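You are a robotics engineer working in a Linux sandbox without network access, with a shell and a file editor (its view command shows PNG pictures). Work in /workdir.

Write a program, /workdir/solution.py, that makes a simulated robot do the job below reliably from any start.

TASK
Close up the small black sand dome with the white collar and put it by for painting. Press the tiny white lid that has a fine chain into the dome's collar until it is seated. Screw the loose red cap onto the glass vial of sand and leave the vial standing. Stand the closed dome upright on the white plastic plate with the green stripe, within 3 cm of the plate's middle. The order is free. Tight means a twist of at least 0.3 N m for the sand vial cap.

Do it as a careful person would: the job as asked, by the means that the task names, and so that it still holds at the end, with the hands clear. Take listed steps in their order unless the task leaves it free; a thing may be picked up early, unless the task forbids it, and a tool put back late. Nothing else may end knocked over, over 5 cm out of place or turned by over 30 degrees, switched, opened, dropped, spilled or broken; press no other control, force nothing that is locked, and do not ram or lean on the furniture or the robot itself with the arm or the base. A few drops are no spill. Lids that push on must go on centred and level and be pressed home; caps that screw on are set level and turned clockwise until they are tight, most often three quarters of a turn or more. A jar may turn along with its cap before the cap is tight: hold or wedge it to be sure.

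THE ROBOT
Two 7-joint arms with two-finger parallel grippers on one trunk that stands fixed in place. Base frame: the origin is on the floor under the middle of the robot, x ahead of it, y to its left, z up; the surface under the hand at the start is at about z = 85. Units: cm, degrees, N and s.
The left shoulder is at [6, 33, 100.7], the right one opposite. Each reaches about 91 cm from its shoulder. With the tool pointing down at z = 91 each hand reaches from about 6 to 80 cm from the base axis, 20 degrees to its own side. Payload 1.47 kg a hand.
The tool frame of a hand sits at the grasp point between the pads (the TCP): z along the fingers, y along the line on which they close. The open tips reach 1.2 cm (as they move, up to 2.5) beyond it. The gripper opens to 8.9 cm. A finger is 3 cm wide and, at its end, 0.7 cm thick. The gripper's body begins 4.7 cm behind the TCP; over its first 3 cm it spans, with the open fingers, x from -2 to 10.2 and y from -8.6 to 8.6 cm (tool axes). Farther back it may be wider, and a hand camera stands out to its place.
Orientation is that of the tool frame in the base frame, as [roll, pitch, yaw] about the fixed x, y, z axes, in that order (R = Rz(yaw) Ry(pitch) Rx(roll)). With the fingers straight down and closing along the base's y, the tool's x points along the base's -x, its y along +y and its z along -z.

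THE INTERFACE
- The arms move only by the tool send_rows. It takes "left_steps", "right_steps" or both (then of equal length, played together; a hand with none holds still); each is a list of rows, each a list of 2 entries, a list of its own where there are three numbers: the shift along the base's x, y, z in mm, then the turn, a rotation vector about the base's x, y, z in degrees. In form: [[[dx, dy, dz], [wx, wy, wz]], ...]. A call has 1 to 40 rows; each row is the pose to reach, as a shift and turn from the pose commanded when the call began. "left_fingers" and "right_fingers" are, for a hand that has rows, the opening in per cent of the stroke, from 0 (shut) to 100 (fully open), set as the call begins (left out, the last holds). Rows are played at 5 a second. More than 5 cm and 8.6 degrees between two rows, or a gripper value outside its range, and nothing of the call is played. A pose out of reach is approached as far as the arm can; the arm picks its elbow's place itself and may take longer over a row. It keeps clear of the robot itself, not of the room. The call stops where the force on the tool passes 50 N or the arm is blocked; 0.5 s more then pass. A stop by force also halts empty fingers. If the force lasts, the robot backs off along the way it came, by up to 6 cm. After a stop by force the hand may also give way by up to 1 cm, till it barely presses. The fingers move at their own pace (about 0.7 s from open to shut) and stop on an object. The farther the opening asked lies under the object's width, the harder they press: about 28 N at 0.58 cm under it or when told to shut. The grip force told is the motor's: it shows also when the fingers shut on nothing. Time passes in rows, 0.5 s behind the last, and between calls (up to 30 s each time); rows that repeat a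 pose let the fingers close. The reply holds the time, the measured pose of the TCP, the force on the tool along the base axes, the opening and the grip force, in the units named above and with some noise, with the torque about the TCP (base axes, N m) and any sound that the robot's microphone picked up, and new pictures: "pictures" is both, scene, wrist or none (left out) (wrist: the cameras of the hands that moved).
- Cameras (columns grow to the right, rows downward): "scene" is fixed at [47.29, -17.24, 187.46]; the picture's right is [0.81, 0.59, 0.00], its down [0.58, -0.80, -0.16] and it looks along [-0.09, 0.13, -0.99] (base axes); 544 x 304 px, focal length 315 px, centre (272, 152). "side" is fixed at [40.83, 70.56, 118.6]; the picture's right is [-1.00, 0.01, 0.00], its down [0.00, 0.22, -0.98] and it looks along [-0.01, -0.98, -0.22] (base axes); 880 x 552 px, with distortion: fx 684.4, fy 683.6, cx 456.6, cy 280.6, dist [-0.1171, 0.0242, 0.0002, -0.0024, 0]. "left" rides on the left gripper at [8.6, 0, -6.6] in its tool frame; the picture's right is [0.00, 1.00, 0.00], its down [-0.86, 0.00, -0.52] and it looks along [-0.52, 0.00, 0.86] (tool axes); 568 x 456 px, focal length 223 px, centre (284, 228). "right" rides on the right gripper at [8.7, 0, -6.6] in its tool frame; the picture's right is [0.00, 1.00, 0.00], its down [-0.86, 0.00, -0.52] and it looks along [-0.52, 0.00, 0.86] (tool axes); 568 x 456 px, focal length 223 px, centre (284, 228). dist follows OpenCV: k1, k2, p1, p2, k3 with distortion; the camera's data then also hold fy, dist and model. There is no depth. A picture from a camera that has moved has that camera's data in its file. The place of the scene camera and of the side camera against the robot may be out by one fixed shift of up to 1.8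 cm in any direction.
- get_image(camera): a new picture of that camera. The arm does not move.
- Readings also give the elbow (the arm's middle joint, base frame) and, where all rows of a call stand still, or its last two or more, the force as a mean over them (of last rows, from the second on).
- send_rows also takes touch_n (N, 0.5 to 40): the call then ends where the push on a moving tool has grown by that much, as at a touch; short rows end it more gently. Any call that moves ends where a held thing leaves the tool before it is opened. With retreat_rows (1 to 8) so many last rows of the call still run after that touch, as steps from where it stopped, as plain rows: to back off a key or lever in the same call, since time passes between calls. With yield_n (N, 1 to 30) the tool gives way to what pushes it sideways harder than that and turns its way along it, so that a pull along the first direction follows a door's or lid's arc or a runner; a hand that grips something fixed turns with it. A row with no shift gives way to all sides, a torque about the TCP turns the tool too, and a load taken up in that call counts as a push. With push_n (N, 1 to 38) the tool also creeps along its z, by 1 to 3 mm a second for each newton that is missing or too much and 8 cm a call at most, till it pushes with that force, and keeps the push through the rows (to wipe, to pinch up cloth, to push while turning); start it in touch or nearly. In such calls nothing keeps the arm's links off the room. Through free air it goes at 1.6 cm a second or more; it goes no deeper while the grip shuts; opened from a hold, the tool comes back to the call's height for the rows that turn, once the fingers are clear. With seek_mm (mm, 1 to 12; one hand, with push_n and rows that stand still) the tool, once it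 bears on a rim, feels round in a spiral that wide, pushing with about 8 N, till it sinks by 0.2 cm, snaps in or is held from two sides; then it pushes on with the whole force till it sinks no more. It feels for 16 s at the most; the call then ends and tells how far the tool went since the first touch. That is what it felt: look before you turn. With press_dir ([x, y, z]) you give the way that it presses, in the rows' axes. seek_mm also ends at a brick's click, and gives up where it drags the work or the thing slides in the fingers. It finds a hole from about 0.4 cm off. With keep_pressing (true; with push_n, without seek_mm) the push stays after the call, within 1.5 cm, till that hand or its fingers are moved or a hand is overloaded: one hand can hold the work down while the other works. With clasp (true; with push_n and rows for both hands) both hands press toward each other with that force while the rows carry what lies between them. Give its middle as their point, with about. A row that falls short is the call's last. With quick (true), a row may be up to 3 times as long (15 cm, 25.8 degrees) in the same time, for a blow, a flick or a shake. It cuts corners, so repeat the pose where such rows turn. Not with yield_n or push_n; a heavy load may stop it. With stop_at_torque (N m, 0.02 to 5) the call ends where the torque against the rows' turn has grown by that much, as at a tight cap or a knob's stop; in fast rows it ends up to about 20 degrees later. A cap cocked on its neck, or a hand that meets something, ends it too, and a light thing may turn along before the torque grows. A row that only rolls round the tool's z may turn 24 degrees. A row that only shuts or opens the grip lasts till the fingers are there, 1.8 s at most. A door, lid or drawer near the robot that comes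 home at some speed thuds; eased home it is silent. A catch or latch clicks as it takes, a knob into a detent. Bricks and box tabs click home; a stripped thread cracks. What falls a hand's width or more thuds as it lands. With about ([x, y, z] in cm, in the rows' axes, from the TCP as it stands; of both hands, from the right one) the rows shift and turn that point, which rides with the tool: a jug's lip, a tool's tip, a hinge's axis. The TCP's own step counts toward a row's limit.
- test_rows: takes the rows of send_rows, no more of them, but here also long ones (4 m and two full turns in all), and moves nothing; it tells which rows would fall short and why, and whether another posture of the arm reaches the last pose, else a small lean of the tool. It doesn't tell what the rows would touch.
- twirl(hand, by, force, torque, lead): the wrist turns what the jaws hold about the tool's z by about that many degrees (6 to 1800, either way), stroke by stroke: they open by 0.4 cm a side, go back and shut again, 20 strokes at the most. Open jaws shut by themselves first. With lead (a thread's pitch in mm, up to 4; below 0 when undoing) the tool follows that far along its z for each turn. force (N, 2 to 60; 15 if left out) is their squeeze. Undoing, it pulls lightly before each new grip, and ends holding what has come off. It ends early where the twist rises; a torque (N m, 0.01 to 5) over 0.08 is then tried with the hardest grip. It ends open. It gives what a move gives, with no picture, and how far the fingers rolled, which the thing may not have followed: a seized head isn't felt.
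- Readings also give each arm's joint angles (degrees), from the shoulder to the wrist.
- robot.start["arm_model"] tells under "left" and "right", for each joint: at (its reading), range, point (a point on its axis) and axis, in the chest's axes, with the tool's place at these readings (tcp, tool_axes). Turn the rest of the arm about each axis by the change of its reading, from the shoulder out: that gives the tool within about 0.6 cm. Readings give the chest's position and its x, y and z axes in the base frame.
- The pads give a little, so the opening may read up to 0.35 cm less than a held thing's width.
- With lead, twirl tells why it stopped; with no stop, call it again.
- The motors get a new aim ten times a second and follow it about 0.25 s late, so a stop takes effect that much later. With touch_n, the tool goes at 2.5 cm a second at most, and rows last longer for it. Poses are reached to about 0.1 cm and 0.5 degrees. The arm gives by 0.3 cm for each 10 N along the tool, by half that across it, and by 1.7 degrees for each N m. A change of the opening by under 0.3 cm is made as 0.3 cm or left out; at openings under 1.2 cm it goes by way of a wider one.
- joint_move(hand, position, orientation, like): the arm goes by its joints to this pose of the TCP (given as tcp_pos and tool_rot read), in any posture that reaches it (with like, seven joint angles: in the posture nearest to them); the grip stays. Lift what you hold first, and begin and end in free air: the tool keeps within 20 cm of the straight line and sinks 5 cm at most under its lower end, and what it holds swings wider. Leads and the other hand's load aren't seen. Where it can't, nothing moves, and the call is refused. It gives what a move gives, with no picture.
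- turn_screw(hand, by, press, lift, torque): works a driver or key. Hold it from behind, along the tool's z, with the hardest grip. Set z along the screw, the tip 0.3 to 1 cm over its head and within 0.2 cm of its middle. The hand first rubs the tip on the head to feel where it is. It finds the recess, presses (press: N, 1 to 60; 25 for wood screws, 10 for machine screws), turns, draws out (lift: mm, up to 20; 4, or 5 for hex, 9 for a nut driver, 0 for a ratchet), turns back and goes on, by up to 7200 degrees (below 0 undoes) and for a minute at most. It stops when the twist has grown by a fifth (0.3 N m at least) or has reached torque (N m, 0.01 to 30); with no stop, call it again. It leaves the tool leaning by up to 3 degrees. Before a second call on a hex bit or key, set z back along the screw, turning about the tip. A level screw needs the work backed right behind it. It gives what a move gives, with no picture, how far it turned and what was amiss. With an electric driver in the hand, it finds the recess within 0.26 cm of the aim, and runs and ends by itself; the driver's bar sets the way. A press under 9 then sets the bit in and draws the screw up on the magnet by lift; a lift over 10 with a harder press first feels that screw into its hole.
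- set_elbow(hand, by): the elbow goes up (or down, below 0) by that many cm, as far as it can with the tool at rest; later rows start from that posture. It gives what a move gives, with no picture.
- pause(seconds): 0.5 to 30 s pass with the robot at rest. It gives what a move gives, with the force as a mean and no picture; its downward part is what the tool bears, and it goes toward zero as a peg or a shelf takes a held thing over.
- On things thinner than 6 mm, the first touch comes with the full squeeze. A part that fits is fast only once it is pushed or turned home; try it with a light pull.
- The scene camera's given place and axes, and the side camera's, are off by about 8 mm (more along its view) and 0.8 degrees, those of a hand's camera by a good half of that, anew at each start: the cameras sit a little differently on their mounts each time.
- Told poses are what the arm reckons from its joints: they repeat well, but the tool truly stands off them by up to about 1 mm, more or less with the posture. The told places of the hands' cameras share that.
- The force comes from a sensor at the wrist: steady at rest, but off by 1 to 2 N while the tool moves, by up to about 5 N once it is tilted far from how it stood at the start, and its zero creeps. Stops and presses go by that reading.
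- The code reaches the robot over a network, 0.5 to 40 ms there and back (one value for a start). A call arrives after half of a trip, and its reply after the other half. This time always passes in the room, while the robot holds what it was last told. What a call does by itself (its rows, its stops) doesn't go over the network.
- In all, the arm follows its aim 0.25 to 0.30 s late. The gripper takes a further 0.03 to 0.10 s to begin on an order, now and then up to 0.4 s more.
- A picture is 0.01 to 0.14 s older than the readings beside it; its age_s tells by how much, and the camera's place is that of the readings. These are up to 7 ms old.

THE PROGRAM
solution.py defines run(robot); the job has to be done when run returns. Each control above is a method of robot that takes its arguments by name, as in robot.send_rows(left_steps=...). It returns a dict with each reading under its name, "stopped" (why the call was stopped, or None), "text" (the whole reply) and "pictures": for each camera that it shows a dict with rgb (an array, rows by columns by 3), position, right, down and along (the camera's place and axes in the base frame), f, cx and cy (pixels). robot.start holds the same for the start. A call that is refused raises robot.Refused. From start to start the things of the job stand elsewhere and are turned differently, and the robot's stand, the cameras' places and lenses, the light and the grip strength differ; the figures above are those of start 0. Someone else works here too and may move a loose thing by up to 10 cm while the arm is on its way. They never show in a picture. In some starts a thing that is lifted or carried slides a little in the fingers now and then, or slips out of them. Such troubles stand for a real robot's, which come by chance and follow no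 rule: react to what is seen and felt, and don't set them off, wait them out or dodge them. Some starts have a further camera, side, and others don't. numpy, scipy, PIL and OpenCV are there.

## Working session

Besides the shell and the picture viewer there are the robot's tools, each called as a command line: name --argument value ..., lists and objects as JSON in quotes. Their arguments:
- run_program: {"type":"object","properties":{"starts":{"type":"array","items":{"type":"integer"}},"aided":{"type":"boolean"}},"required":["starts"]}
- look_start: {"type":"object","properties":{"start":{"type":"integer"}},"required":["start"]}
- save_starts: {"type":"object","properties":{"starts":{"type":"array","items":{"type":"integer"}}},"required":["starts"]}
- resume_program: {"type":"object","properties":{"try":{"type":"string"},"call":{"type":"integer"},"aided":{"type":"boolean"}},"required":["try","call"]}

Start 0 reads:
clock: 0.0
left_tcp_pos: [31.91, 2.65, 113.48]
left_tool_rot: [-180.0, 0.0, 179.9]
left_contact_force: [0.0, 0.0, 0.0]
left_ft_torque: [0.0, 0.0, 0.0]
left_finger_gap: 8.88
left_finger_force: 0.2
left_joint angles: [40.9, -14.0, 7.2, 103.9, 1.7, 90.1, -132.2]
left_elbow: [3.99, 33.92, 130.39]
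right_tcp_pos: [35.88, -29.25, 115.12]
right_tool_rot: [179.9, 0.1, 180.0]
right_contact_force: [0.0, 0.0, 0.0]
right_ft_torque: [0.0, 0.0, 0.0]
right_finger_gap: 8.88
right_finger_force: 0.0
right_joint angles: [74.1, -46.6, -36.1, 113.2, -26.4, 105.5, -140.0]
right_elbow: [3.92, -51.51, 123.9]
chest position: [0.0, 0.01, 100.7]
chest axes: [[1.0, -0.0002, 0.0], [0.0002, 1.0, 0.0], [0.0, 0.0, 1.0]]
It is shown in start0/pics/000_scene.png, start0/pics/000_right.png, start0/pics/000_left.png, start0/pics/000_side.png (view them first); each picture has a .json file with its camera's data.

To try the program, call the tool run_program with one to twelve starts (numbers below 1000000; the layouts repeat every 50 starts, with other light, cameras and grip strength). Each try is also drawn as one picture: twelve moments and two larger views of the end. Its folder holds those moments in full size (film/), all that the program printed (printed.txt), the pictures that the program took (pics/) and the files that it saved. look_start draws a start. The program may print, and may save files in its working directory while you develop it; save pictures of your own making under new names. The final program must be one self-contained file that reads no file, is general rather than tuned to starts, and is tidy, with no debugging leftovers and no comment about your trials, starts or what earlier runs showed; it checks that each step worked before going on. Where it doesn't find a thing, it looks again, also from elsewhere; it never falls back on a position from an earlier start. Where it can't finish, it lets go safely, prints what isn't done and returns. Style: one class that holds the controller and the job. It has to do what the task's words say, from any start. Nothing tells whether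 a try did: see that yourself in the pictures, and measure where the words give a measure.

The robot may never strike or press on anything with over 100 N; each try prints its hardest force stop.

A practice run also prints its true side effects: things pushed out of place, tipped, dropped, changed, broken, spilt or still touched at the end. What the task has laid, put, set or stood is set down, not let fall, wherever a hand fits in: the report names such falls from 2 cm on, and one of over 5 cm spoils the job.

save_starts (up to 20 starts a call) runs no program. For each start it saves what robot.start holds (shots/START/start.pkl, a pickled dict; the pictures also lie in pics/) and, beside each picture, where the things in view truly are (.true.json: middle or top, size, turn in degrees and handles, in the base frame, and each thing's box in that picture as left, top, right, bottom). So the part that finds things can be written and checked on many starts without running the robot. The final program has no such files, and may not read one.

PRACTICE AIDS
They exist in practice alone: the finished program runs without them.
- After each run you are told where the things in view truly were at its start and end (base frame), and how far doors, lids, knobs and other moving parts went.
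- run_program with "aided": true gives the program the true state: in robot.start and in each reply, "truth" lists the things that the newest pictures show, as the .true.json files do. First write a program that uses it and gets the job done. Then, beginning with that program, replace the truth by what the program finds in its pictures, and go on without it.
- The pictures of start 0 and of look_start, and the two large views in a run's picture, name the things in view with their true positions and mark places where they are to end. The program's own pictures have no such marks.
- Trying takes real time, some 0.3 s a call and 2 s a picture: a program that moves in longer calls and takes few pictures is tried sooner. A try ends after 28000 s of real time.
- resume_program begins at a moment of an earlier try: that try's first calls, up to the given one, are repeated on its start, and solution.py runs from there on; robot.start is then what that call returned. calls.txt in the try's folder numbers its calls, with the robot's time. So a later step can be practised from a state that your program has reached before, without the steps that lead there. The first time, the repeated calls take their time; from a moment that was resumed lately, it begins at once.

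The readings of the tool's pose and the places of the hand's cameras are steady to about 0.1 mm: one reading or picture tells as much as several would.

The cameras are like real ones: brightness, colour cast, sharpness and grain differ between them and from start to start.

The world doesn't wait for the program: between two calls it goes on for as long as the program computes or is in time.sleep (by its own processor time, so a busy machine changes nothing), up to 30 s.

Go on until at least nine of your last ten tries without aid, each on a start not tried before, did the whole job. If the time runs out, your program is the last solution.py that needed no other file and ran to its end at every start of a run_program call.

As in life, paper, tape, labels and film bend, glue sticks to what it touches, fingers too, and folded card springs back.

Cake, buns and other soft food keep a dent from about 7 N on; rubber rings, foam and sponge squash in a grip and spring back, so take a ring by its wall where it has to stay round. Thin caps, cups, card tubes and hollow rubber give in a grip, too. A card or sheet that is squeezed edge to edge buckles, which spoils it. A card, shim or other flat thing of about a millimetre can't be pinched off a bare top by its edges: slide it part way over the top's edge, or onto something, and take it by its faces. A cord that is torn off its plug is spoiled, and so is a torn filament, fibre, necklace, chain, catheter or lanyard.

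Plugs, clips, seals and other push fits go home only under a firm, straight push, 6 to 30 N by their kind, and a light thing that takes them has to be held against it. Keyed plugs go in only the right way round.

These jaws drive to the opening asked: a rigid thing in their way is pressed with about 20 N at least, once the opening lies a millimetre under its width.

```bash
cd /workdir; ls -laR . | head -60; cat start0/pics/*.json; nproc; free -g; python3 -V; pip list 2>/dev/null
```

```text
.:
total 16
drwxr-xr-x  4 agent agent 4096 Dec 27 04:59 .
drwxr-xr-x 22 root  root  4096 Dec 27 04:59 ..
drwxr-xr-x  2 agent agent 4096 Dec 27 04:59 pics
drwxr-xr-x  3 agent agent 4096 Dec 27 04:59 start0

./pics:
total 8
drwxr-xr-x 2 agent agent 4096 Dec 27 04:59 .
drwxr-xr-x 4 agent agent 4096 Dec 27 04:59 ..

./start0:
total 12
drwxr-xr-x 3 agent agent 4096 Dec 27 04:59 .
drwxr-xr-x 4 agent agent 4096 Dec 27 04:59 ..
drwxr-xr-x 2 agent agent 4096 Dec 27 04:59 pics

./start0/pics:
total 1716
drwxr-xr-x 2 agent agent   4096 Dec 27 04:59 .
drwxr-xr-x 3 agent agent   4096 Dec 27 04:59 ..
-rw-r--r-- 1 agent agent    191 Jan  1  1970 000_left.json
-rw-r--r-- 1 agent agent 362758 Jan  1  1970 000_left.png
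-rw-r--r-- 1 agent agent    194 Jan  1  1970 000_right.json
-rw-r--r-- 1 agent agent 355231 Jan  1  1970 000_right.png
-rw-r--r-- 1 agent agent    195 Jan  1  1970 000_scene.json
-rw-r--r-- 1 agent agent 282401 Jan  1  1970 000_scene.png
-rw-r--r-- 1 agent agent    273 Jan  1  1970 000_side.json
-rw-r--r-- 1 agent agent 725053 Jan  1  1970 000_side.png
{"position": [23.23, 2.73, 120.1], "right": [0.0009, 1.0, 0.0016], "down": [0.8553, -0.0016, 0.5181], "along": [0.5181, 0.0009, -0.8553], "f": 222.7, "cx": 284.0, "cy": 228.0, "age_s": 0.048}{"position": [27.15, -29.23, 121.69], "right": [0.0002, 1.0, 0.0019], "down": [0.8549, -0.0011, 0.5189], "along": [0.5189, 0.0015, -0.8549], "f": 222.7, "cx": 284.0, "cy": 228.0, "age_s": 0.047}{"position": [47.29, -17.24, 187.46], "right": [0.8088, 0.5881, 0.0], "down": [0.581, -0.7989, -0.1554], "along": [-0.0914, 0.1257, -0.9879], "f": 315.0, "cx": 272.0, "cy": 152.0, "age_s": 0.044}{"position": [40.83, 70.56, 118.6], "right": [-0.9999, 0.0145, 0.0], "down": [0.0032, 0.2173, -0.9761], "along": [-0.0142, -0.976, -0.2174], "f": 684.4, "cx": 456.6, "cy": 280.6, "fy": 683.6, "dist": [-0.1171, 0.0242, 0.0002, -0.0024, 0], "model": "radial", "age_s": 0.038}2
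               total        used        free      shared  buff/cache   available
Mem:               3           0           3           0           0           3
Swap:              0           0           0
Python 3.13.15
```

View /workdir/start0/pics/000_scene.png

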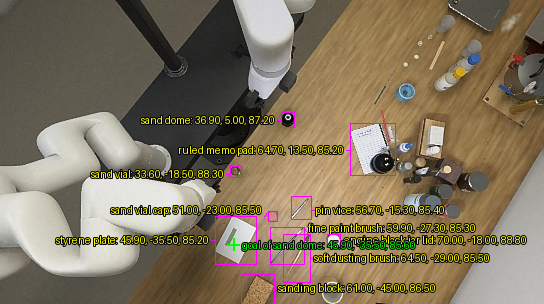

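View /workdir/start0/pics/000_right.png

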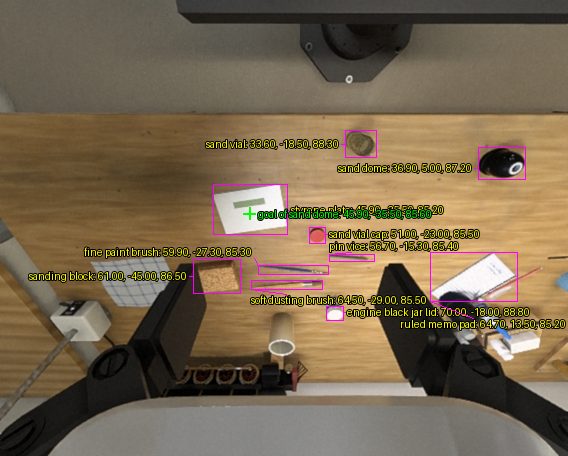

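View /workdir/start0/pics/000_left.png

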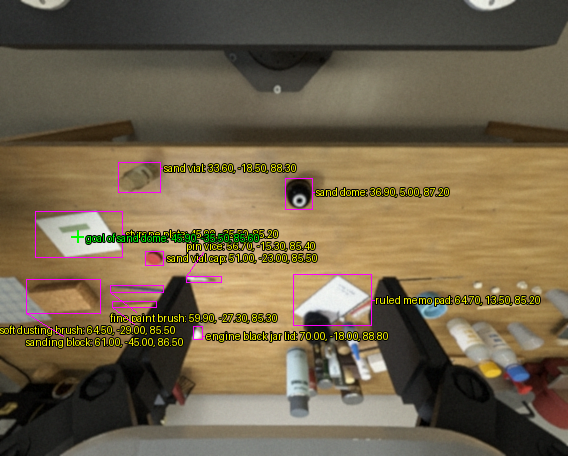

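View /workdir/start0/pics/000_side.png

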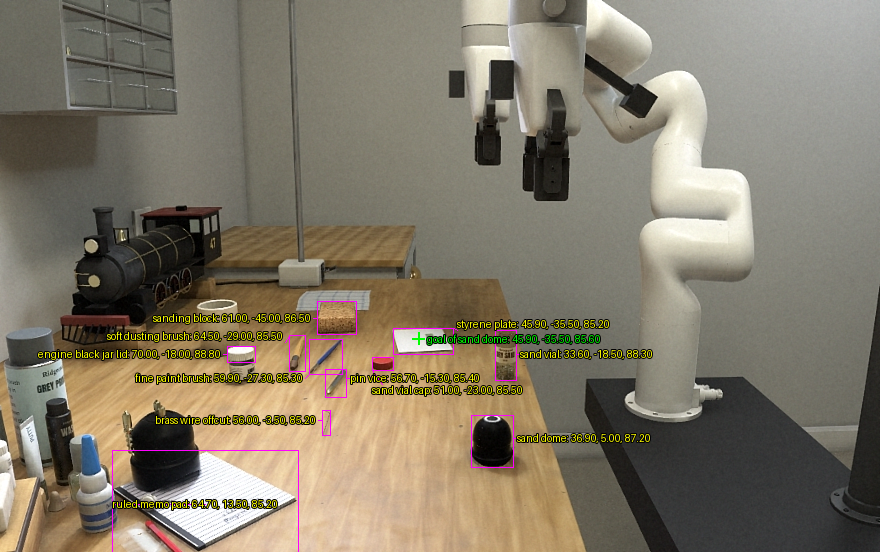

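save_starts --starts '[0,1,2,3,4,5,6,7,8,9,10,11,12,13,14,15,16,17,18,19]'

```text
shots/0: start.pkl, pics/000_scene.true.json, pics/000_right.true.json, pics/000_left.true.json, pics/000_side.true.json
shots/1: start.pkl, pics/000_scene.true.json, pics/000_right.true.json, pics/000_left.true.json, pics/000_side.true.json
shots/2: start.pkl, pics/000_scene.true.json, pics/000_right.true.json, pics/000_left.true.json, pics/000_side.true.json
shots/3: start.pkl, pics/000_scene.true.json, pics/000_right.true.json, pics/000_left.true.json, pics/000_side.true.json
shots/4: start.pkl, pics/000_scene.true.json, pics/000_right.true.json, pics/000_left.true.json, pics/000_side.true.json
shots/5: start.pkl, pics/000_scene.true.json, pics/000_right.true.json, pics/000_left.true.json, pics/000_side.true.json
shots/6: start.pkl, pics/000_scene.true.json, pics/000_right.true.json, pics/000_left.true.json, pics/000_side.true.json
shots/7: start.pkl, pics/000_scene.true.json, pics/000_right.true.json, pics/000_left.true.json, pics/000_side.true.json
shots/8: start.pkl, pics/000_scene.true.json, pics/000_right.true.json, pics/000_left.true.json, pics/000_side.true.json
shots/9: start.pkl, pics/000_scene.true.json, pics/000_right.true.json, pics/000_left.true.json, pics/000_side.true.json
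shots/10: start.pkl, pics/000_scene.true.json, pics/000_right.true.json, pics/000_left.true.json, pics/000_side.true.json
shots/11: start.pkl, pics/000_scene.true.json, pics/000_right.true.json, pics/000_left.true.json, pics/000_side.true.json
shots/12: start.pkl, pics/000_scene.true.json, pics/000_right.true.json, pics/000_left.true.json, pics/000_side.true.json
shots/13: start.pkl, pics/000_scene.true.json, pics/000_right.true.json, pics/000_left.true.json, pics/000_side.true.json
shots/14: start.pkl, pics/000_scene.true.json, pics/000_right.true.json, pics/000_left.true.json, pics/000_side.true.json
shots/15: start.pkl, pics/000_scene.true.json, pics/000_right.true.json, pics/000_left.true.json, pics/000_side.true.json
shots/16: start.pkl, pics/000_scene.true.json, pics/000_right.true.json, pics/000_left.true.json, pics/000_side.true.json
shots/17: start.pkl, pics/000_scene.true.json, pics/000_right.true.json, pics/000_left.true.json, pics/000_side.true.json
shots/18: start.pkl, pics/000_scene.true.json, pics/000_right.true.json, pics/000_left.true.json, pics/000_side.true.json
shots/19: start.pkl, pics/000_scene.true.json, pics/000_right.true.json, pics/000_left.true.json, pics/000_side.true.json
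```

```bash
cd /workdir; ls shots/0 shots/0/pics; for c in scene right left side; do echo $c; cat shots/0/pics/000_$c.true.json; echo; done; python3 -c "
import pickle
s=pickle.load(open('shots/0/start.pkl','rb'))
for k,v in s.items():
    if k=='pictures':
        for c,p in v.items(): print(c,{a:(b.shape if hasattr(b,'shape') else b) for a,b in p.items()})
    else: print(k,repr(v))
"
```

```text
shots/0:
pics
start.pkl

shots/0/pics:
000_left.json
000_left.png
000_left.true.json
000_right.json
000_right.png
000_right.true.json
000_scene.json
000_scene.png
000_scene.true.json
000_side.json
000_side.png
000_side.true.json
scene
{"time_s": 0.0, "things": [{"name": "sand dome", "centre": [36.9, 5.0, 87.2], "size": [4.5, 4.5, 4.4], "yaw": -89.0, "tilt": 0, "foot_top_z": [85.0, 89.4], "box": [281, 112, 294, 127]}, {"name": "sand vial", "centre": [33.6, -18.5, 88.3], "size": [2.8, 2.8, 6.6], "yaw": 174.0, "tilt": 0, "foot_top_z": [85.0, 91.6], "box": [230, 166, 241, 177]}, {"name": "styrene plate", "centre": [45.9, -35.5, 85.2], "size": [12.0, 8.4, 0.4], "yaw": 99.0, "tilt": 0, "foot_top_z": [85.0, 85.4], "box": [215, 216, 256, 264]}, {"name": "sand vial cap", "centre": [51.0, -23.0, 85.5], "size": [2.9, 2.9, 1.1], "yaw": -90.0, "tilt": 0, "foot_top_z": [85.0, 86.1], "box": [268, 211, 277, 221]}, {"name": "brass wire offcut", "centre": [56.0, -3.5, 85.2], "size": [7.0, 1.2, 0.6], "yaw": -88.0, "tilt": 0, "foot_top_z": [84.9, 85.5]}, {"name": "fine paint brush", "centre": [59.9, -27.3, 85.3], "size": [15.3, 0.6, 0.6], "yaw": 82.0, "tilt": 0, "foot_top_z": [85.0, 85.6], "box": [270, 227, 304, 264]}, {"name": "pin vice", "centre": [56.7, -15.3, 85.4], "size": [9.4, 0.8, 0.8], "yaw": 84.0, "tilt": 0, "foot_top_z": [85.0, 85.8], "box": [291, 196, 311, 219]}, {"name": "soft dusting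 brush", "centre": [64.5, -29.0, 85.5], "size": [16.1, 1.0, 1.0], "yaw": 96.0, "tilt": 0, "foot_top_z": [85.0, 86.0], "box": [283, 234, 310, 282]}, {"name": "sanding block", "centre": [61.0, -45.0, 86.5], "size": [11.0, 6.2, 3.0], "yaw": -82.0, "tilt": 0, "foot_top_z": [85.0, 88.0], "box": [241, 274, 274, 304]}, {"name": "engine black jar lid", "centre": [70.0, -18.0, 88.8], "size": [3.5, 3.5, 1.1], "yaw": -90.0, "tilt": 0, "foot_top_z": [88.2, 89.3], "box": [327, 234, 340, 247]}, {"name": "ruled memo pad", "centre": [64.7, 13.5, 85.2], "size": [10.5, 14.8, 0.4], "yaw": -128.0, "tilt": 0, "foot_top_z": [85.0, 85.4], "box": [350, 123, 395, 175]}]}
right
{"time_s": 0.0, "things": [{"name": "sand dome", "centre": [36.9, 5.0, 87.2], "size": [4.5, 4.5, 4.4], "yaw": -89.0, "tilt": 0, "foot_top_z": [85.0, 89.4], "box": [478, 147, 525, 179]}, {"name": "sand vial", "centre": [33.6, -18.5, 88.3], "size": [2.8, 2.8, 6.6], "yaw": 174.0, "tilt": 0, "foot_top_z": [85.0, 91.6], "box": [345, 130, 376, 157]}, {"name": "styrene plate", "centre": [45.9, -35.5, 85.2], "size": [12.0, 8.4, 0.4], "yaw": 99.0, "tilt": 0, "foot_top_z": [85.0, 85.4], "box": [213, 184, 287, 234]}, {"name": "sand vial cap", "centre": [51.0, -23.0, 85.5], "size": [2.9, 2.9, 1.1], "yaw": -90.0, "tilt": 0, "foot_top_z": [85.0, 86.1], "box": [309, 227, 325, 243]}, {"name": "brass wire offcut", "centre": [56.0, -3.5, 85.2], "size": [7.0, 1.2, 0.6], "yaw": -88.0, "tilt": 0, "foot_top_z": [84.9, 85.5]}, {"name": "fine paint brush", "centre": [59.9, -27.3, 85.3], "size": [15.3, 0.6, 0.6], "yaw": 82.0, "tilt": 0, "foot_top_z": [85.0, 85.6], "box": [258, 265, 328, 274]}, {"name": "pin vice", "centre": [56.7, -15.3, 85.4], "size": [9.4, 0.8, 0.8], "yaw": 84.0, "tilt": 0, "foot_top_z": [85.0, 85.8], "box": [329, 254, 374, 261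]}, {"name": "soft dusting brush", "centre": [64.5, -29.0, 85.5], "size": [16.1, 1.0, 1.0], "yaw": 96.0, "tilt": 0, "foot_top_z": [85.0, 86.0], "box": [251, 280, 322, 289]}, {"name": "sanding block", "centre": [61.0, -45.0, 86.5], "size": [11.0, 6.2, 3.0], "yaw": -82.0, "tilt": 0, "foot_top_z": [85.0, 88.0], "box": [193, 259, 240, 293]}, {"name": "engine black jar lid", "centre": [70.0, -18.0, 88.8], "size": [3.5, 3.5, 1.1], "yaw": -90.0, "tilt": 0, "foot_top_z": [88.2, 89.3], "box": [326, 306, 343, 320]}, {"name": "ruled memo pad", "centre": [64.7, 13.5, 85.2], "size": [10.5, 14.8, 0.4], "yaw": -128.0, "tilt": 0, "foot_top_z": [85.0, 85.4], "box": [430, 252, 517, 301]}]}
left
{"time_s": 0.0, "things": [{"name": "sand dome", "centre": [36.9, 5.0, 87.2], "size": [4.5, 4.5, 4.4], "yaw": -89.0, "tilt": 0, "foot_top_z": [85.0, 89.4], "box": [285, 178, 312, 209]}, {"name": "sand vial", "centre": [33.6, -18.5, 88.3], "size": [2.8, 2.8, 6.6], "yaw": 174.0, "tilt": 0, "foot_top_z": [85.0, 91.6], "box": [118, 162, 160, 192]}, {"name": "styrene plate", "centre": [45.9, -35.5, 85.2], "size": [12.0, 8.4, 0.4], "yaw": 99.0, "tilt": 0, "foot_top_z": [85.0, 85.4], "box": [35, 211, 122, 257]}, {"name": "sand vial cap", "centre": [51.0, -23.0, 85.5], "size": [2.9, 2.9, 1.1], "yaw": -90.0, "tilt": 0, "foot_top_z": [85.0, 86.1], "box": [145, 251, 163, 265]}, {"name": "brass wire offcut", "centre": [56.0, -3.5, 85.2], "size": [7.0, 1.2, 0.6], "yaw": -88.0, "tilt": 0, "foot_top_z": [84.9, 85.5]}, {"name": "fine paint brush", "centre": [59.9, -27.3, 85.3], "size": [15.3, 0.6, 0.6], "yaw": 82.0, "tilt": 0, "foot_top_z": [85.0, 85.6], "box": [110, 285, 163, 292]}, {"name": "pin vice", "centre": [56.7, -15.3, 85.4], "size": [9.4, 0.8, 0.8], "yaw": 84.0, "tilt": 0, "foot_top_z": [85.0, 85.8], "box":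 [186, 276, 221, 282]}, {"name": "soft dusting brush", "centre": [64.5, -29.0, 85.5], "size": [16.1, 1.0, 1.0], "yaw": 96.0, "tilt": 0, "foot_top_z": [85.0, 86.0], "box": [112, 301, 156, 307]}, {"name": "sanding block", "centre": [61.0, -45.0, 86.5], "size": [11.0, 6.2, 3.0], "yaw": -82.0, "tilt": 0, "foot_top_z": [85.0, 88.0], "box": [26, 279, 100, 313]}, {"name": "engine black jar lid", "centre": [70.0, -18.0, 88.8], "size": [3.5, 3.5, 1.1], "yaw": -90.0, "tilt": 0, "foot_top_z": [88.2, 89.3], "box": [193, 326, 202, 339]}, {"name": "ruled memo pad", "centre": [64.7, 13.5, 85.2], "size": [10.5, 14.8, 0.4], "yaw": -128.0, "tilt": 0, "foot_top_z": [85.0, 85.4], "box": [293, 274, 371, 325]}]}
side
{"time_s": 0.0, "things": [{"name": "sand dome", "centre": [36.9, 5.0, 87.2], "size": [4.5, 4.5, 4.4], "yaw": -89.0, "tilt": 0, "foot_top_z": [85.0, 89.4], "box": [471, 415, 513, 467]}, {"name": "sand vial", "centre": [33.6, -18.5, 88.3], "size": [2.8, 2.8, 6.6], "yaw": 174.0, "tilt": 0, "foot_top_z": [85.0, 91.6], "box": [495, 330, 516, 380]}, {"name": "styrene plate", "centre": [45.9, -35.5, 85.2], "size": [12.0, 8.4, 0.4], "yaw": 99.0, "tilt": 0, "foot_top_z": [85.0, 85.4], "box": [393, 328, 453, 354]}, {"name": "sand vial cap", "centre": [51.0, -23.0, 85.5], "size": [2.9, 2.9, 1.1], "yaw": -90.0, "tilt": 0, "foot_top_z": [85.0, 86.1], "box": [372, 357, 393, 370]}, {"name": "brass wire offcut", "centre": [56.0, -3.5, 85.2], "size": [7.0, 1.2, 0.6], "yaw": -88.0, "tilt": 0, "foot_top_z": [84.9, 85.5], "box": [322, 410, 330, 435]}, {"name": "fine paint brush", "centre": [59.9, -27.3, 85.3], "size": [15.3, 0.6, 0.6], "yaw": 82.0, "tilt": 0, "foot_top_z": [85.0, 85.6], "box": [309, 339, 342, 374]}, {"name": "pin vice", "centre": [56.7, -15.3, 85.4], "size": [9.4, 0.8, 0.8], "yaw":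 84.0, "tilt": 0, "foot_top_z": [85.0, 85.8], "box": [325, 369, 346, 397]}, {"name": "soft dusting brush", "centre": [64.5, -29.0, 85.5], "size": [16.1, 1.0, 1.0], "yaw": 96.0, "tilt": 0, "foot_top_z": [85.0, 86.0], "box": [289, 335, 305, 371]}, {"name": "sanding block", "centre": [61.0, -45.0, 86.5], "size": [11.0, 6.2, 3.0], "yaw": -82.0, "tilt": 0, "foot_top_z": [85.0, 88.0], "box": [317, 301, 356, 334]}, {"name": "engine black jar lid", "centre": [70.0, -18.0, 88.8], "size": [3.5, 3.5, 1.1], "yaw": -90.0, "tilt": 0, "foot_top_z": [88.2, 89.3], "box": [227, 346, 255, 362]}, {"name": "ruled memo pad", "centre": [64.7, 13.5, 85.2], "size": [10.5, 14.8, 0.4], "yaw": -128.0, "tilt": 0, "foot_top_z": [85.0, 85.4], "box": [112, 450, 298, 554]}]}
stopped None
text 'clock: 0.0\nleft_tcp_pos: [31.91, 2.65, 113.48]\nleft_tool_rot: [-180.0, 0.0, 179.9]\nleft_contact_force: [0.0, 0.0, 0.0]\nleft_ft_torque: [0.0, 0.0, 0.0]\nleft_finger_gap: 8.88\nleft_finger_force: 0.2\nleft_joint angles: [40.9, -14.0, 7.2, 103.9, 1.7, 90.1, -132.2]\nleft_elbow: [3.99, 33.92, 130.39]\nright_tcp_pos: [35.88, -29.25, 115.12]\nright_tool_rot: [179.9, 0.1, 180.0]\nright_contact_force: [0.0, 0.0, 0.0]\nright_ft_torque: [0.0, 0.0, 0.0]\nright_finger_gap: 8.88\nright_finger_force: 0.0\nright_joint angles: [74.1, -46.6, -36.1, 113.2, -26.4, 105.5, -140.0]\nright_elbow: [3.92, -51.51, 123.9]\nchest position: [0.0, 0.01, 100.7]\nchest axes: [[1.0, -0.0002, 0.0], [0.0002, 1.0, 0.0], [0.0, 0.0, 1.0]]'
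clock 0.0
left_tcp_pos [31.91, 2.65, 113.48]
left_tool_rot [-180.0, 0.0, 179.9]
left_contact_force [0.0, 0.0, 0.0]
left_ft_torque [0.0, 0.0, 0.0]
left_finger_gap 8.88
left_finger_force 0.2
left_joint angles [40.9, -14.0, 7.2, 103.9, 1.7, 90.1, -132.2]
left_elbow [3.99, 33.92, 130.39]
right_tcp_pos [35.88, -29.25, 115.12]
right_tool_rot [179.9, 0.1, 180.0]
right_contact_force [0.0, 0.0, 0.0]
right_ft_torque [0.0, 0.0, 0.0]
right_finger_gap 8.88
right_finger_force 0.0
right_joint angles [74.1, -46.6, -36.1, 113.2, -26.4, 105.5, -140.0]
right_elbow [3.92, -51.51, 123.9]
chest position [0.0, 0.01, 100.7]
chest axes [[1.0, -0.0002, 0.0], [0.0002, 1.0, 0.0], [0.0, 0.0, 1.0]]
scene {'position': (3,), 'right': (3,), 'down': (3,), 'along': (3,), 'f': 315.0, 'cx': 272.0, 'cy': 152.0, 'age_s': 0.044, 'rgb': (304, 544, 3)}
right {'position': (3,), 'right': (3,), 'down': (3,), 'along': (3,), 'f': 222.7, 'cx': 284.0, 'cy': 228.0, 'age_s': 0.047, 'rgb': (456, 568, 3)}
left {'position': (3,), 'right': (3,), 'down': (3,), 'along': (3,), 'f': 222.7, 'cx': 284.0, 'cy': 228.0, 'age_s': 0.048, 'rgb': (456, 568, 3)}
side {'position': (3,), 'right': (3,), 'down': (3,), 'along': (3,), 'f': 684.4, 'cx': 456.6, 'cy': 280.6, 'fy': 683.6, 'dist': (5,), 'model': 'radial', 'age_s': 0.038, 'rgb': (552, 880, 3)}
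arm_model {'left': {'at': [40.93, -14.04, 7.16, 103.9, 1.72, 90.06, -132.18], 'range': [[-175.0, 175.0], [-116.0, 118.0], [-175.0, 175.0], [-3.0, 181.0], [-175.0, 175.0], [-95.0, 178.0], [-175.0, 175.0]], 'point': [[6.0, 33.0, 0.0], [6.0, 33.0, 0.0], [0.63, 37.66, 28.42], [4.02, 33.85, 29.69], [26.81, 8.29, 37.46], [26.81, 8.29, 37.46], [31.91, 2.66, 27.76]], 'axis': [[0.0, 0.0, -1.0], [0.6551, 0.7555, 0.0], [0.1833, -0.159, -0.9701], [0.7414, 0.6704, 0.0303], [-0.6707, 0.7418, -0.0007], [0.7418, 0.6707, 0.0003], [0.0, -0.0004, 1.0]], 'slides': [False, False, False, False, False, False, False], 'tcp': [31.91, 2.67, 12.78], 'tool_axes': [[-1.0, 0.0011, 0.0], [0.0011, 1.0, 0.0004], [0.0, 0.0004, -1.0]]}, 'right': {'at': [74.14, -46.6, -36.08, 113.25, -26.37, 105.48, -140.03], 'range': [[-175.0, 175.0], [-116.0, 118.0], [-175.0, 175.0], [-3.0, 181.0], [-175.0, 175.0], [-95.0, 178.0], [-175.0, 175.0]], 'point': [[6.0, -33.0, 0.0], [6.0, -33.0, 0.0], [0.18, -53.48, 20.13], [3.95, -51.52, 23.21], [30.03, -34.16, 39.09], [30.03, -34.16, 39.09], [35.86, -29.27, 29.4]], 'axis': [[0.0, 0.0, 1.0], [-0.9619, 0.2732, 0.0], [-0.1985, -0.6989, 0.6871], [-0.6668, 0.6101, 0.4279], [0.7383, 0.6188, 0.2683], [-0.6423, 0.7664, 0.0], [0.0011, 0.001, -1.0]], 'slides': [False, False, False, False, False, False, False], 'tcp': [35.88, -29.26, 14.42], 'tool_axes': [[-1.0, 0.0001, -0.0011], [0.0001, 1.0, 0.001], [0.0011, 0.001, -1.0]]}}
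```

```bash
cd /workdir; cat > lst.py <<'E'
import json,glob,sys,pickle
for s in sorted(int(p.split('/')[1]) for p in glob.glob('shots/*')):
    th={}
    for f in glob.glob(f'shots/{s}/pics/*.true.json'):
        for t in json.load(open(f))['things']:
            th.setdefault(t['name'],t).setdefault('cams',[])
            if 'box' in t: th[t['name']]['cams'].append(f.split('_')[-1].split('.')[0])
    st=pickle.load(open(f'shots/{s}/start.pkl','rb'))
    print(s,list(st['pictures']),st['left_tcp_pos'],st['right_tcp_pos'],st['chest position'])
    for n,t in th.items():
        if any(k in n for k in sys.argv[1:]) or len(sys.argv)==1:
            print('   ',n,t['centre'],t['size'],t['yaw'],t['tilt'],t['foot_top_z'],t['cams'],{k:v for k,v in t.items() if k not in ('name','centre','size','yaw','tilt','foot_top_z','cams','box')})
E
python3 lst.py 'sand d' 'sand v' lid plate chain
```

```text
0 ['scene', 'right', 'left', 'side'] [31.91, 2.65, 113.48] [35.88, -29.25, 115.12] [0.0, 0.01, 100.7]
    sand dome [36.9, 5.0, 87.2] [4.5, 4.5, 4.4] -89.0 0 [85.0, 89.4] ['side', 'scene', 'right', 'left'] {}
    sand vial [33.6, -18.5, 88.3] [2.8, 2.8, 6.6] 174.0 0 [85.0, 91.6] ['side', 'scene', 'right', 'left'] {}
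    styrene plate [45.9, -35.5, 85.2] [12.0, 8.4, 0.4] 99.0 0 [85.0, 85.4] ['side', 'scene', 'right', 'left'] {}
    sand vial cap [51.0, -23.0, 85.5] [2.9, 2.9, 1.1] -90.0 0 [85.0, 86.1] ['side', 'scene', 'right', 'left'] {}
    engine black jar lid [70.0, -18.0, 88.8] [3.5, 3.5, 1.1] -90.0 0 [88.2, 89.3] ['side', 'scene', 'right', 'left'] {}
1 ['scene', 'right', 'left', 'side'] [36.8, 13.37, 116.59] [35.13, -17.27, 113.83] [0.0, 0.0, 100.71]
    sand dome [55.9, 11.8, 87.2] [4.5, 4.5, 4.4] -68.0 0 [85.0, 89.4] ['side', 'scene', 'right', 'left'] {}
    sand vial [49.5, -14.3, 88.3] [2.8, 2.8, 6.6] 123.0 0 [85.0, 91.6] ['side', 'scene', 'right', 'left'] {}
    styrene plate [42.0, 5.5, 85.2] [12.0, 8.4, 0.4] 64.0 0 [85.0, 85.4] ['side', 'scene', 'right', 'left'] {}
    sand vial cap [56.0, -13.0, 85.5] [2.9, 2.9, 1.1] -90.0 0 [85.0, 86.1] ['side', 'scene', 'right', 'left'] {}
2 ['scene', 'right', 'left', 'side'] [36.15, 15.04, 115.64] [33.82, -19.72, 111.73] [-0.0, 0.01, 100.7]
    sand dome [37.4, 6.8, 87.2] [4.5, 4.5, 4.4] 75.0 0 [85.0, 89.4] ['side', 'scene', 'right', 'left'] {}
    sand vial [48.3, -4.7, 88.3] [2.8, 2.8, 6.6] -24.0 0 [85.0, 91.6] ['side', 'scene', 'right', 'left'] {}
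    styrene plate [46.0, -32.0, 85.2] [12.0, 8.4, 0.4] -2.0 0 [85.0, 85.4] ['side', 'scene', 'right', 'left'] {}
    sand vial cap [51.0, -23.0, 85.5] [2.9, 2.9, 1.1] -90.0 0 [85.0, 86.1] ['side', 'scene', 'right', 'left'] {}
    engine black jar lid [70.0, -18.0, 88.8] [3.5, 3.5, 1.1] -90.0 0 [88.2, 89.3] ['side', 'scene', 'right', 'left'] {}
    chained dome lid [68.6, 16.3, 86.0] [1.4, 1.4, 1.7] 19.0 76 [84.9, 87.2] ['right'] {}
3 ['scene', 'right', 'left', 'side'] [35.61, 16.26, 111.28] [37.37, -11.66, 118.46] [0.01, 0.01, 100.7]
    sand dome [52.6, 8.5, 87.2] [4.5, 4.5, 4.4] 170.0 0 [85.0, 89.4] ['side', 'scene', 'right', 'left'] {}
    sand vial [38.4, 4.2, 88.3] [2.8, 2.8, 6.6] 139.0 0 [85.0, 91.6] ['side', 'scene', 'right', 'left'] {}
    styrene plate [40.7, -6.3, 85.2] [12.0, 8.4, 0.4] 110.0 0 [85.0, 85.4] ['side', 'scene', 'right', 'left'] {}
    sand vial cap [56.0, -13.0, 85.5] [2.9, 2.9, 1.1] -90.0 0 [85.0, 86.1] ['side', 'scene', 'right', 'left'] {}
4 ['scene', 'right', 'left', 'side'] [36.6, 13.97, 115.0] [35.78, -15.87, 115.23] [0.0, -0.01, 100.7]
    sand dome [54.8, 8.5, 87.2] [4.5, 4.5, 4.4] -120.0 0 [85.0, 89.4] ['side', 'scene', 'right', 'left'] {}
    sand vial [42.8, -21.9, 88.3] [2.8, 2.8, 6.6] 72.0 0 [85.0, 91.6] ['side', 'scene', 'right', 'left'] {}
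    styrene plate [44.4, -5.7, 85.2] [12.0, 8.4, 0.4] 5.0 0 [85.0, 85.4] ['side', 'scene', 'right', 'left'] {}
    sand vial cap [56.0, -18.0, 85.5] [2.9, 2.9, 1.1] -90.0 0 [85.0, 86.1] ['side', 'scene', 'right', 'left'] {}
5 ['scene', 'right', 'left', 'side'] [37.84, 10.05, 116.93] [34.31, -18.87, 115.0] [-0.01, -0.01, 100.69]
    sand dome [57.2, -5.8, 87.2] [4.5, 4.5, 4.4] 63.0 0 [85.0, 89.4] ['side', 'scene', 'right', 'left'] {}
    sand vial [51.2, -13.2, 88.3] [2.8, 2.8, 6.6] -29.0 0 [85.0, 91.6] ['side', 'scene', 'right', 'left'] {}
    styrene plate [44.3, -27.5, 85.2] [12.0, 8.4, 0.4] -175.0 0 [85.0, 85.4] ['side', 'scene', 'right', 'left'] {}
    sand vial cap [56.0, -23.0, 85.5] [2.9, 2.9, 1.1] -90.0 0 [85.0, 86.1] ['side', 'scene', 'right', 'left'] {}
6 ['scene', 'right', 'left', 'side'] [33.62, 20.09, 113.85] [37.04, -12.6, 119.67] [-0.01, -0.01, 100.69]
    sand dome [52.3, 4.6, 87.2] [4.5, 4.5, 4.4] -109.0 0 [85.0, 89.4] ['side', 'scene', 'right', 'left'] {}
    sand vial [41.9, 1.8, 88.3] [2.8, 2.8, 6.6] 29.0 0 [85.0, 91.6] ['side', 'scene', 'right', 'left'] {}
    styrene plate [35.5, 14.5, 85.2] [12.0, 8.4, 0.4] -54.0 0 [85.0, 85.4] ['side', 'scene', 'right', 'left'] {}
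    sand vial cap [51.0, -13.0, 85.5] [2.9, 2.9, 1.1] -90.0 0 [85.0, 86.1] ['side', 'scene', 'right', 'left'] {}Traceback (most recent call last):
  File "/workdir/lst.py", line 12, in <module>
    print('   ',n,t['centre'],t['size'],t['yaw'],t['tilt'],t['foot_top_z'],t['cams'],{k:v for k,v in t.items() if k not in ('name','centre','size','yaw','tilt','foot_top_z','cams','box')})
                              ~^^^^^^^^
KeyError: 'size'
```

```bash
cd /workdir; python3 -c "
from PIL import Image
im=Image.open('shots/0/pics/000_side.png'); im.resize((1760,1104),Image.LANCZOS).save('/tmp/a.png')
"
```

```text
(no output)
```

View /tmp/a.png

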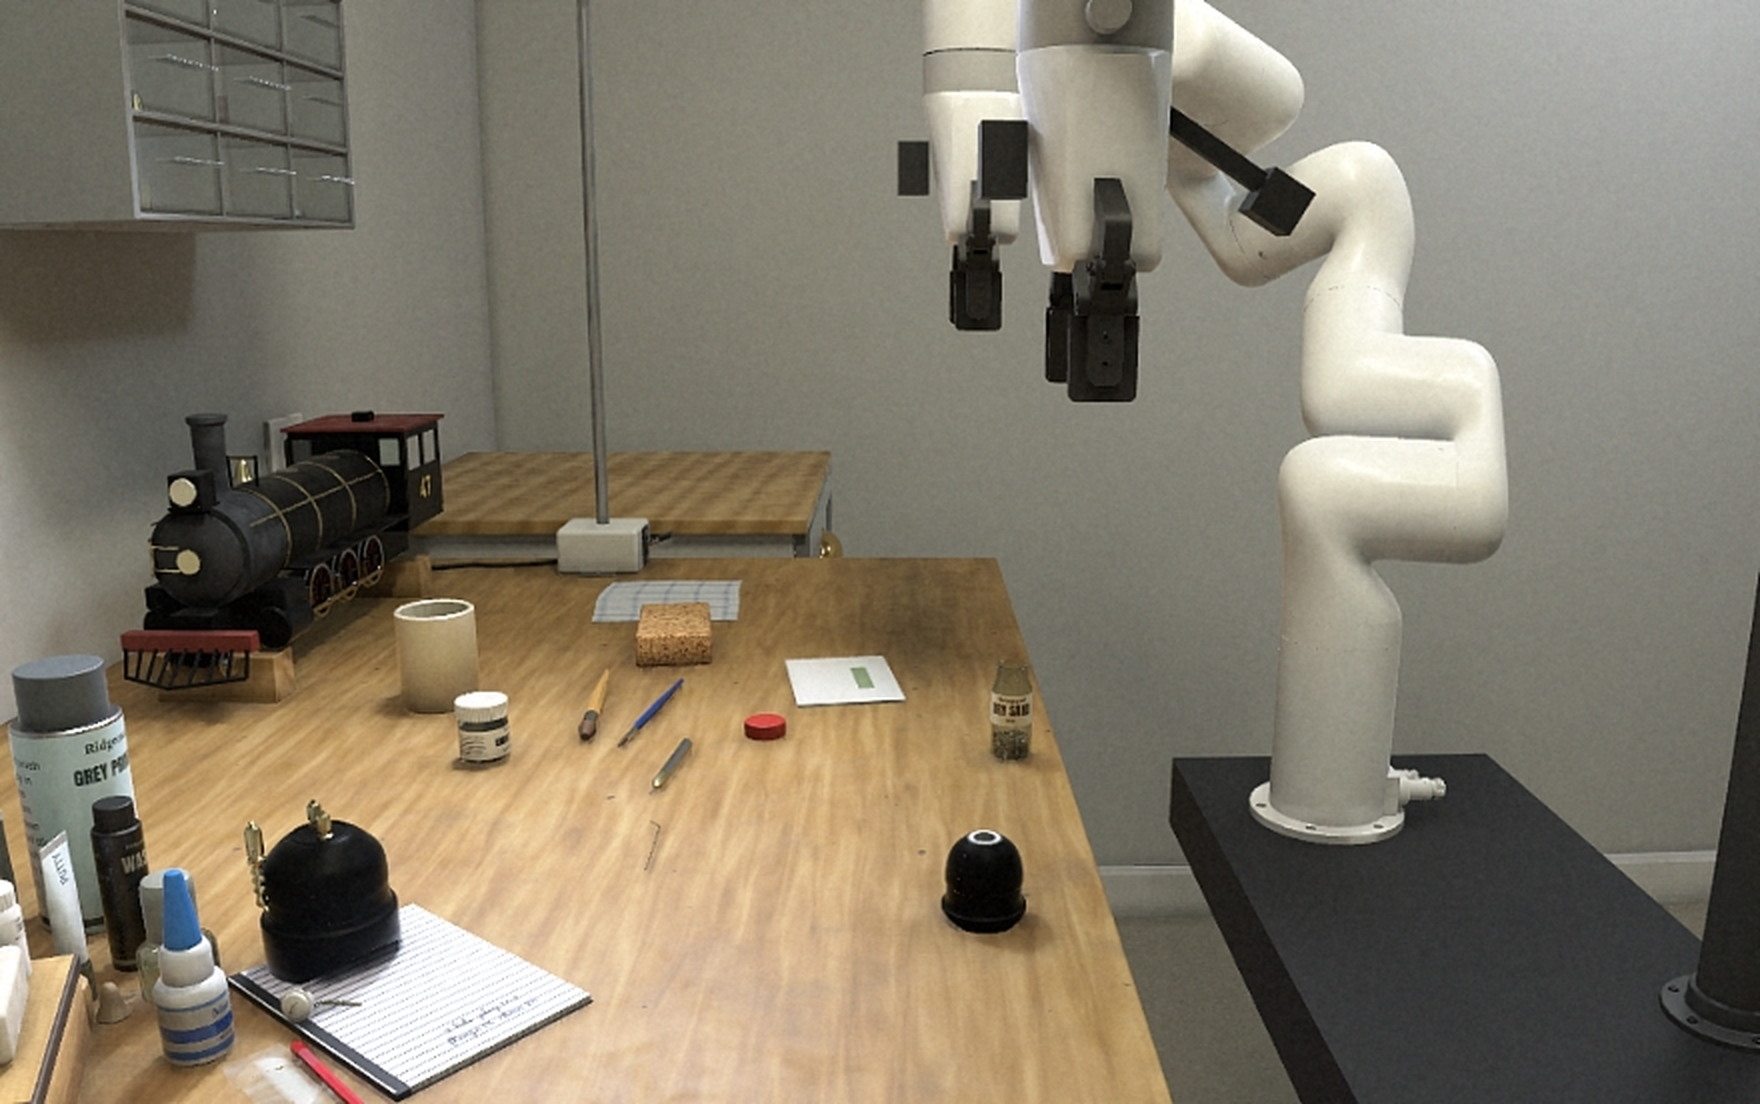

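```bash
cd /workdir; cat > lst.py <<'E'
import json,glob,sys,pickle
for s in sorted(int(p.split('/')[1]) for p in glob.glob('shots/*')):
    th={}
    for f in glob.glob(f'shots/{s}/pics/*.true.json'):
        for t in json.load(open(f))['things']:
            th.setdefault(t['name'],t).setdefault('cams',[])
            if 'box' in t: th[t['name']]['cams'].append(f.split('_')[-1].split('.')[0][:2])
    st=pickle.load(open(f'shots/{s}/start.pkl','rb'))
    print(s,'side' in st['pictures'],end=' ')
    for n,t in th.items():
        if any(k in n for k in sys.argv[1:]) or len(sys.argv)==1:
            print('|',n,*[v for k,v in t.items() if k not in('name','box')],end=' ')
    print()
E
python3 lst.py chain; python3 - <<'E'
import json,glob,collections
c=collections.Counter()
for s in range(20):
    n=set()
    for f in glob.glob(f'/workdir/shots/{s}/pics/*.true.json'):
        for t in json.load(open(f))['things']: n.add(t['name'])
    c.update(n)
print(c)
E
```

```text
0 True 
1 True 
2 True | chained dome lid [68.6, 16.3, 86.0] [1.4, 1.4, 1.7] 19.0 76 [84.9, 87.2] ['ri'] 
3 True 
4 True 
5 True 
6 True | lid chain toggle [66.9, 25.5, 85.6] turns [0.19, 0.98, 0.06] [66.9, 25.3, 85.6] -9.2 [0.0, 110.0] ['si'] 
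7 True 
8 True 
9 True | chained dome lid [68.6, 16.3, 86.0] [1.4, 1.4, 1.7] 19.0 76 [84.9, 87.2] ['ri', 'le'] 
10 True 
11 True | lid chain toggle [66.9, 15.4, 85.6] turns [0.19, 0.98, 0.06] [66.9, 15.3, 85.6] -9.2 [0.0, 110.0] ['si'] | chained dome lid [68.6, 16.3, 86.0] [1.4, 1.4, 1.7] 19.0 76 [84.9, 87.2] ['si', 'ri'] 
12 True | chained dome lid [68.6, 26.3, 86.0] [1.4, 1.4, 1.7] 19.0 76 [84.9, 87.2] ['ri', 'le'] 
13 True | chained dome lid [68.6, 21.3, 86.0] [1.4, 1.4, 1.7] 19.0 76 [84.9, 87.2] ['si', 'le'] 
14 True | lid chain toggle [61.9, 15.4, 85.6] turns [0.19, 0.98, 0.06] [61.9, 15.3, 85.6] -9.2 [0.0, 110.0] ['si'] | chained dome lid [63.6, 16.3, 86.0] [1.4, 1.4, 1.7] 19.0 76 [84.9, 87.2] ['si', 'ri', 'le'] 
15 True | lid chain toggle [71.9, 20.4, 85.6] turns [0.19, 0.98, 0.06] [71.9, 20.3, 85.6] -9.2 [0.0, 110.0] ['si'] | chained dome lid [73.6, 21.3, 86.0] [1.4, 1.4, 1.7] 19.0 76 [84.9, 87.2] ['si', 'ri', 'le'] 
16 True | lid chain toggle [66.9, 15.4, 85.6] turns [0.19, 0.98, 0.06] [66.9, 15.3, 85.6] -9.2 [0.0, 110.0] ['si'] | chained dome lid [68.6, 16.3, 86.0] [1.4, 1.4, 1.7] 19.0 76 [84.9, 87.2] ['si', 'ri', 'le'] 
17 True | lid chain toggle [71.9, 15.5, 85.6] turns [0.19, 0.98, 0.06] [71.9, 15.3, 85.6] -9.2 [0.0, 110.0] ['si'] | chained dome lid [73.6, 16.3, 86.0] [1.4, 1.4, 1.7] 19.0 76 [84.9, 87.2] ['si', 'le'] 
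18 True 
19 True 
Counter({'styrene plate': 20, 'pin vice': 20, 'sand vial cap': 20, 'sand vial': 20, 'sand dome': 20, 'fine paint brush': 18, 'ruled memo pad': 17, 'steam dome': 14, 'red marking pen': 13, 'needle file': 12, 'brass wire offcut': 11, 'soft dusting brush': 9, 'glue cap': 9, 'small parts bag': 9, 'chained dome lid': 9, 'engine black jar lid': 6, 'lid chain toggle': 6, 'silicone lid mould': 5, 'glue bottle': 5, 'sanding block': 3, 'engine black paint jar': 3, 'cement brush cap': 2, 'primer can cap': 1, 'weathering wash bottle cap': 1, 'cement bottle': 1})
```

save_starts --starts '[20,21,22,23,24,25,26,27,28,29]'

```text
shots/20: start.pkl, pics/000_scene.true.json, pics/000_right.true.json, pics/000_left.true.json, pics/000_side.true.json
shots/21: start.pkl, pics/000_scene.true.json, pics/000_right.true.json, pics/000_left.true.json, pics/000_side.true.json
shots/22: start.pkl, pics/000_scene.true.json, pics/000_right.true.json, pics/000_left.true.json, pics/000_side.true.json
shots/23: start.pkl, pics/000_scene.true.json, pics/000_right.true.json, pics/000_left.true.json, pics/000_side.true.json
shots/24: start.pkl, pics/000_scene.true.json, pics/000_right.true.json, pics/000_left.true.json, pics/000_side.true.json
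shots/25: start.pkl, pics/000_scene.true.json, pics/000_right.true.json, pics/000_left.true.json, pics/000_side.true.json
shots/26: start.pkl, pics/000_scene.true.json, pics/000_right.true.json, pics/000_left.true.json, pics/000_side.true.json
shots/27: start.pkl, pics/000_scene.true.json, pics/000_right.true.json, pics/000_left.true.json, pics/000_side.true.json
shots/28: start.pkl, pics/000_scene.true.json, pics/000_right.true.json, pics/000_left.true.json, pics/000_side.true.json
shots/29: start.pkl, pics/000_scene.true.json, pics/000_right.true.json, pics/000_left.true.json, pics/000_side.true.json
```

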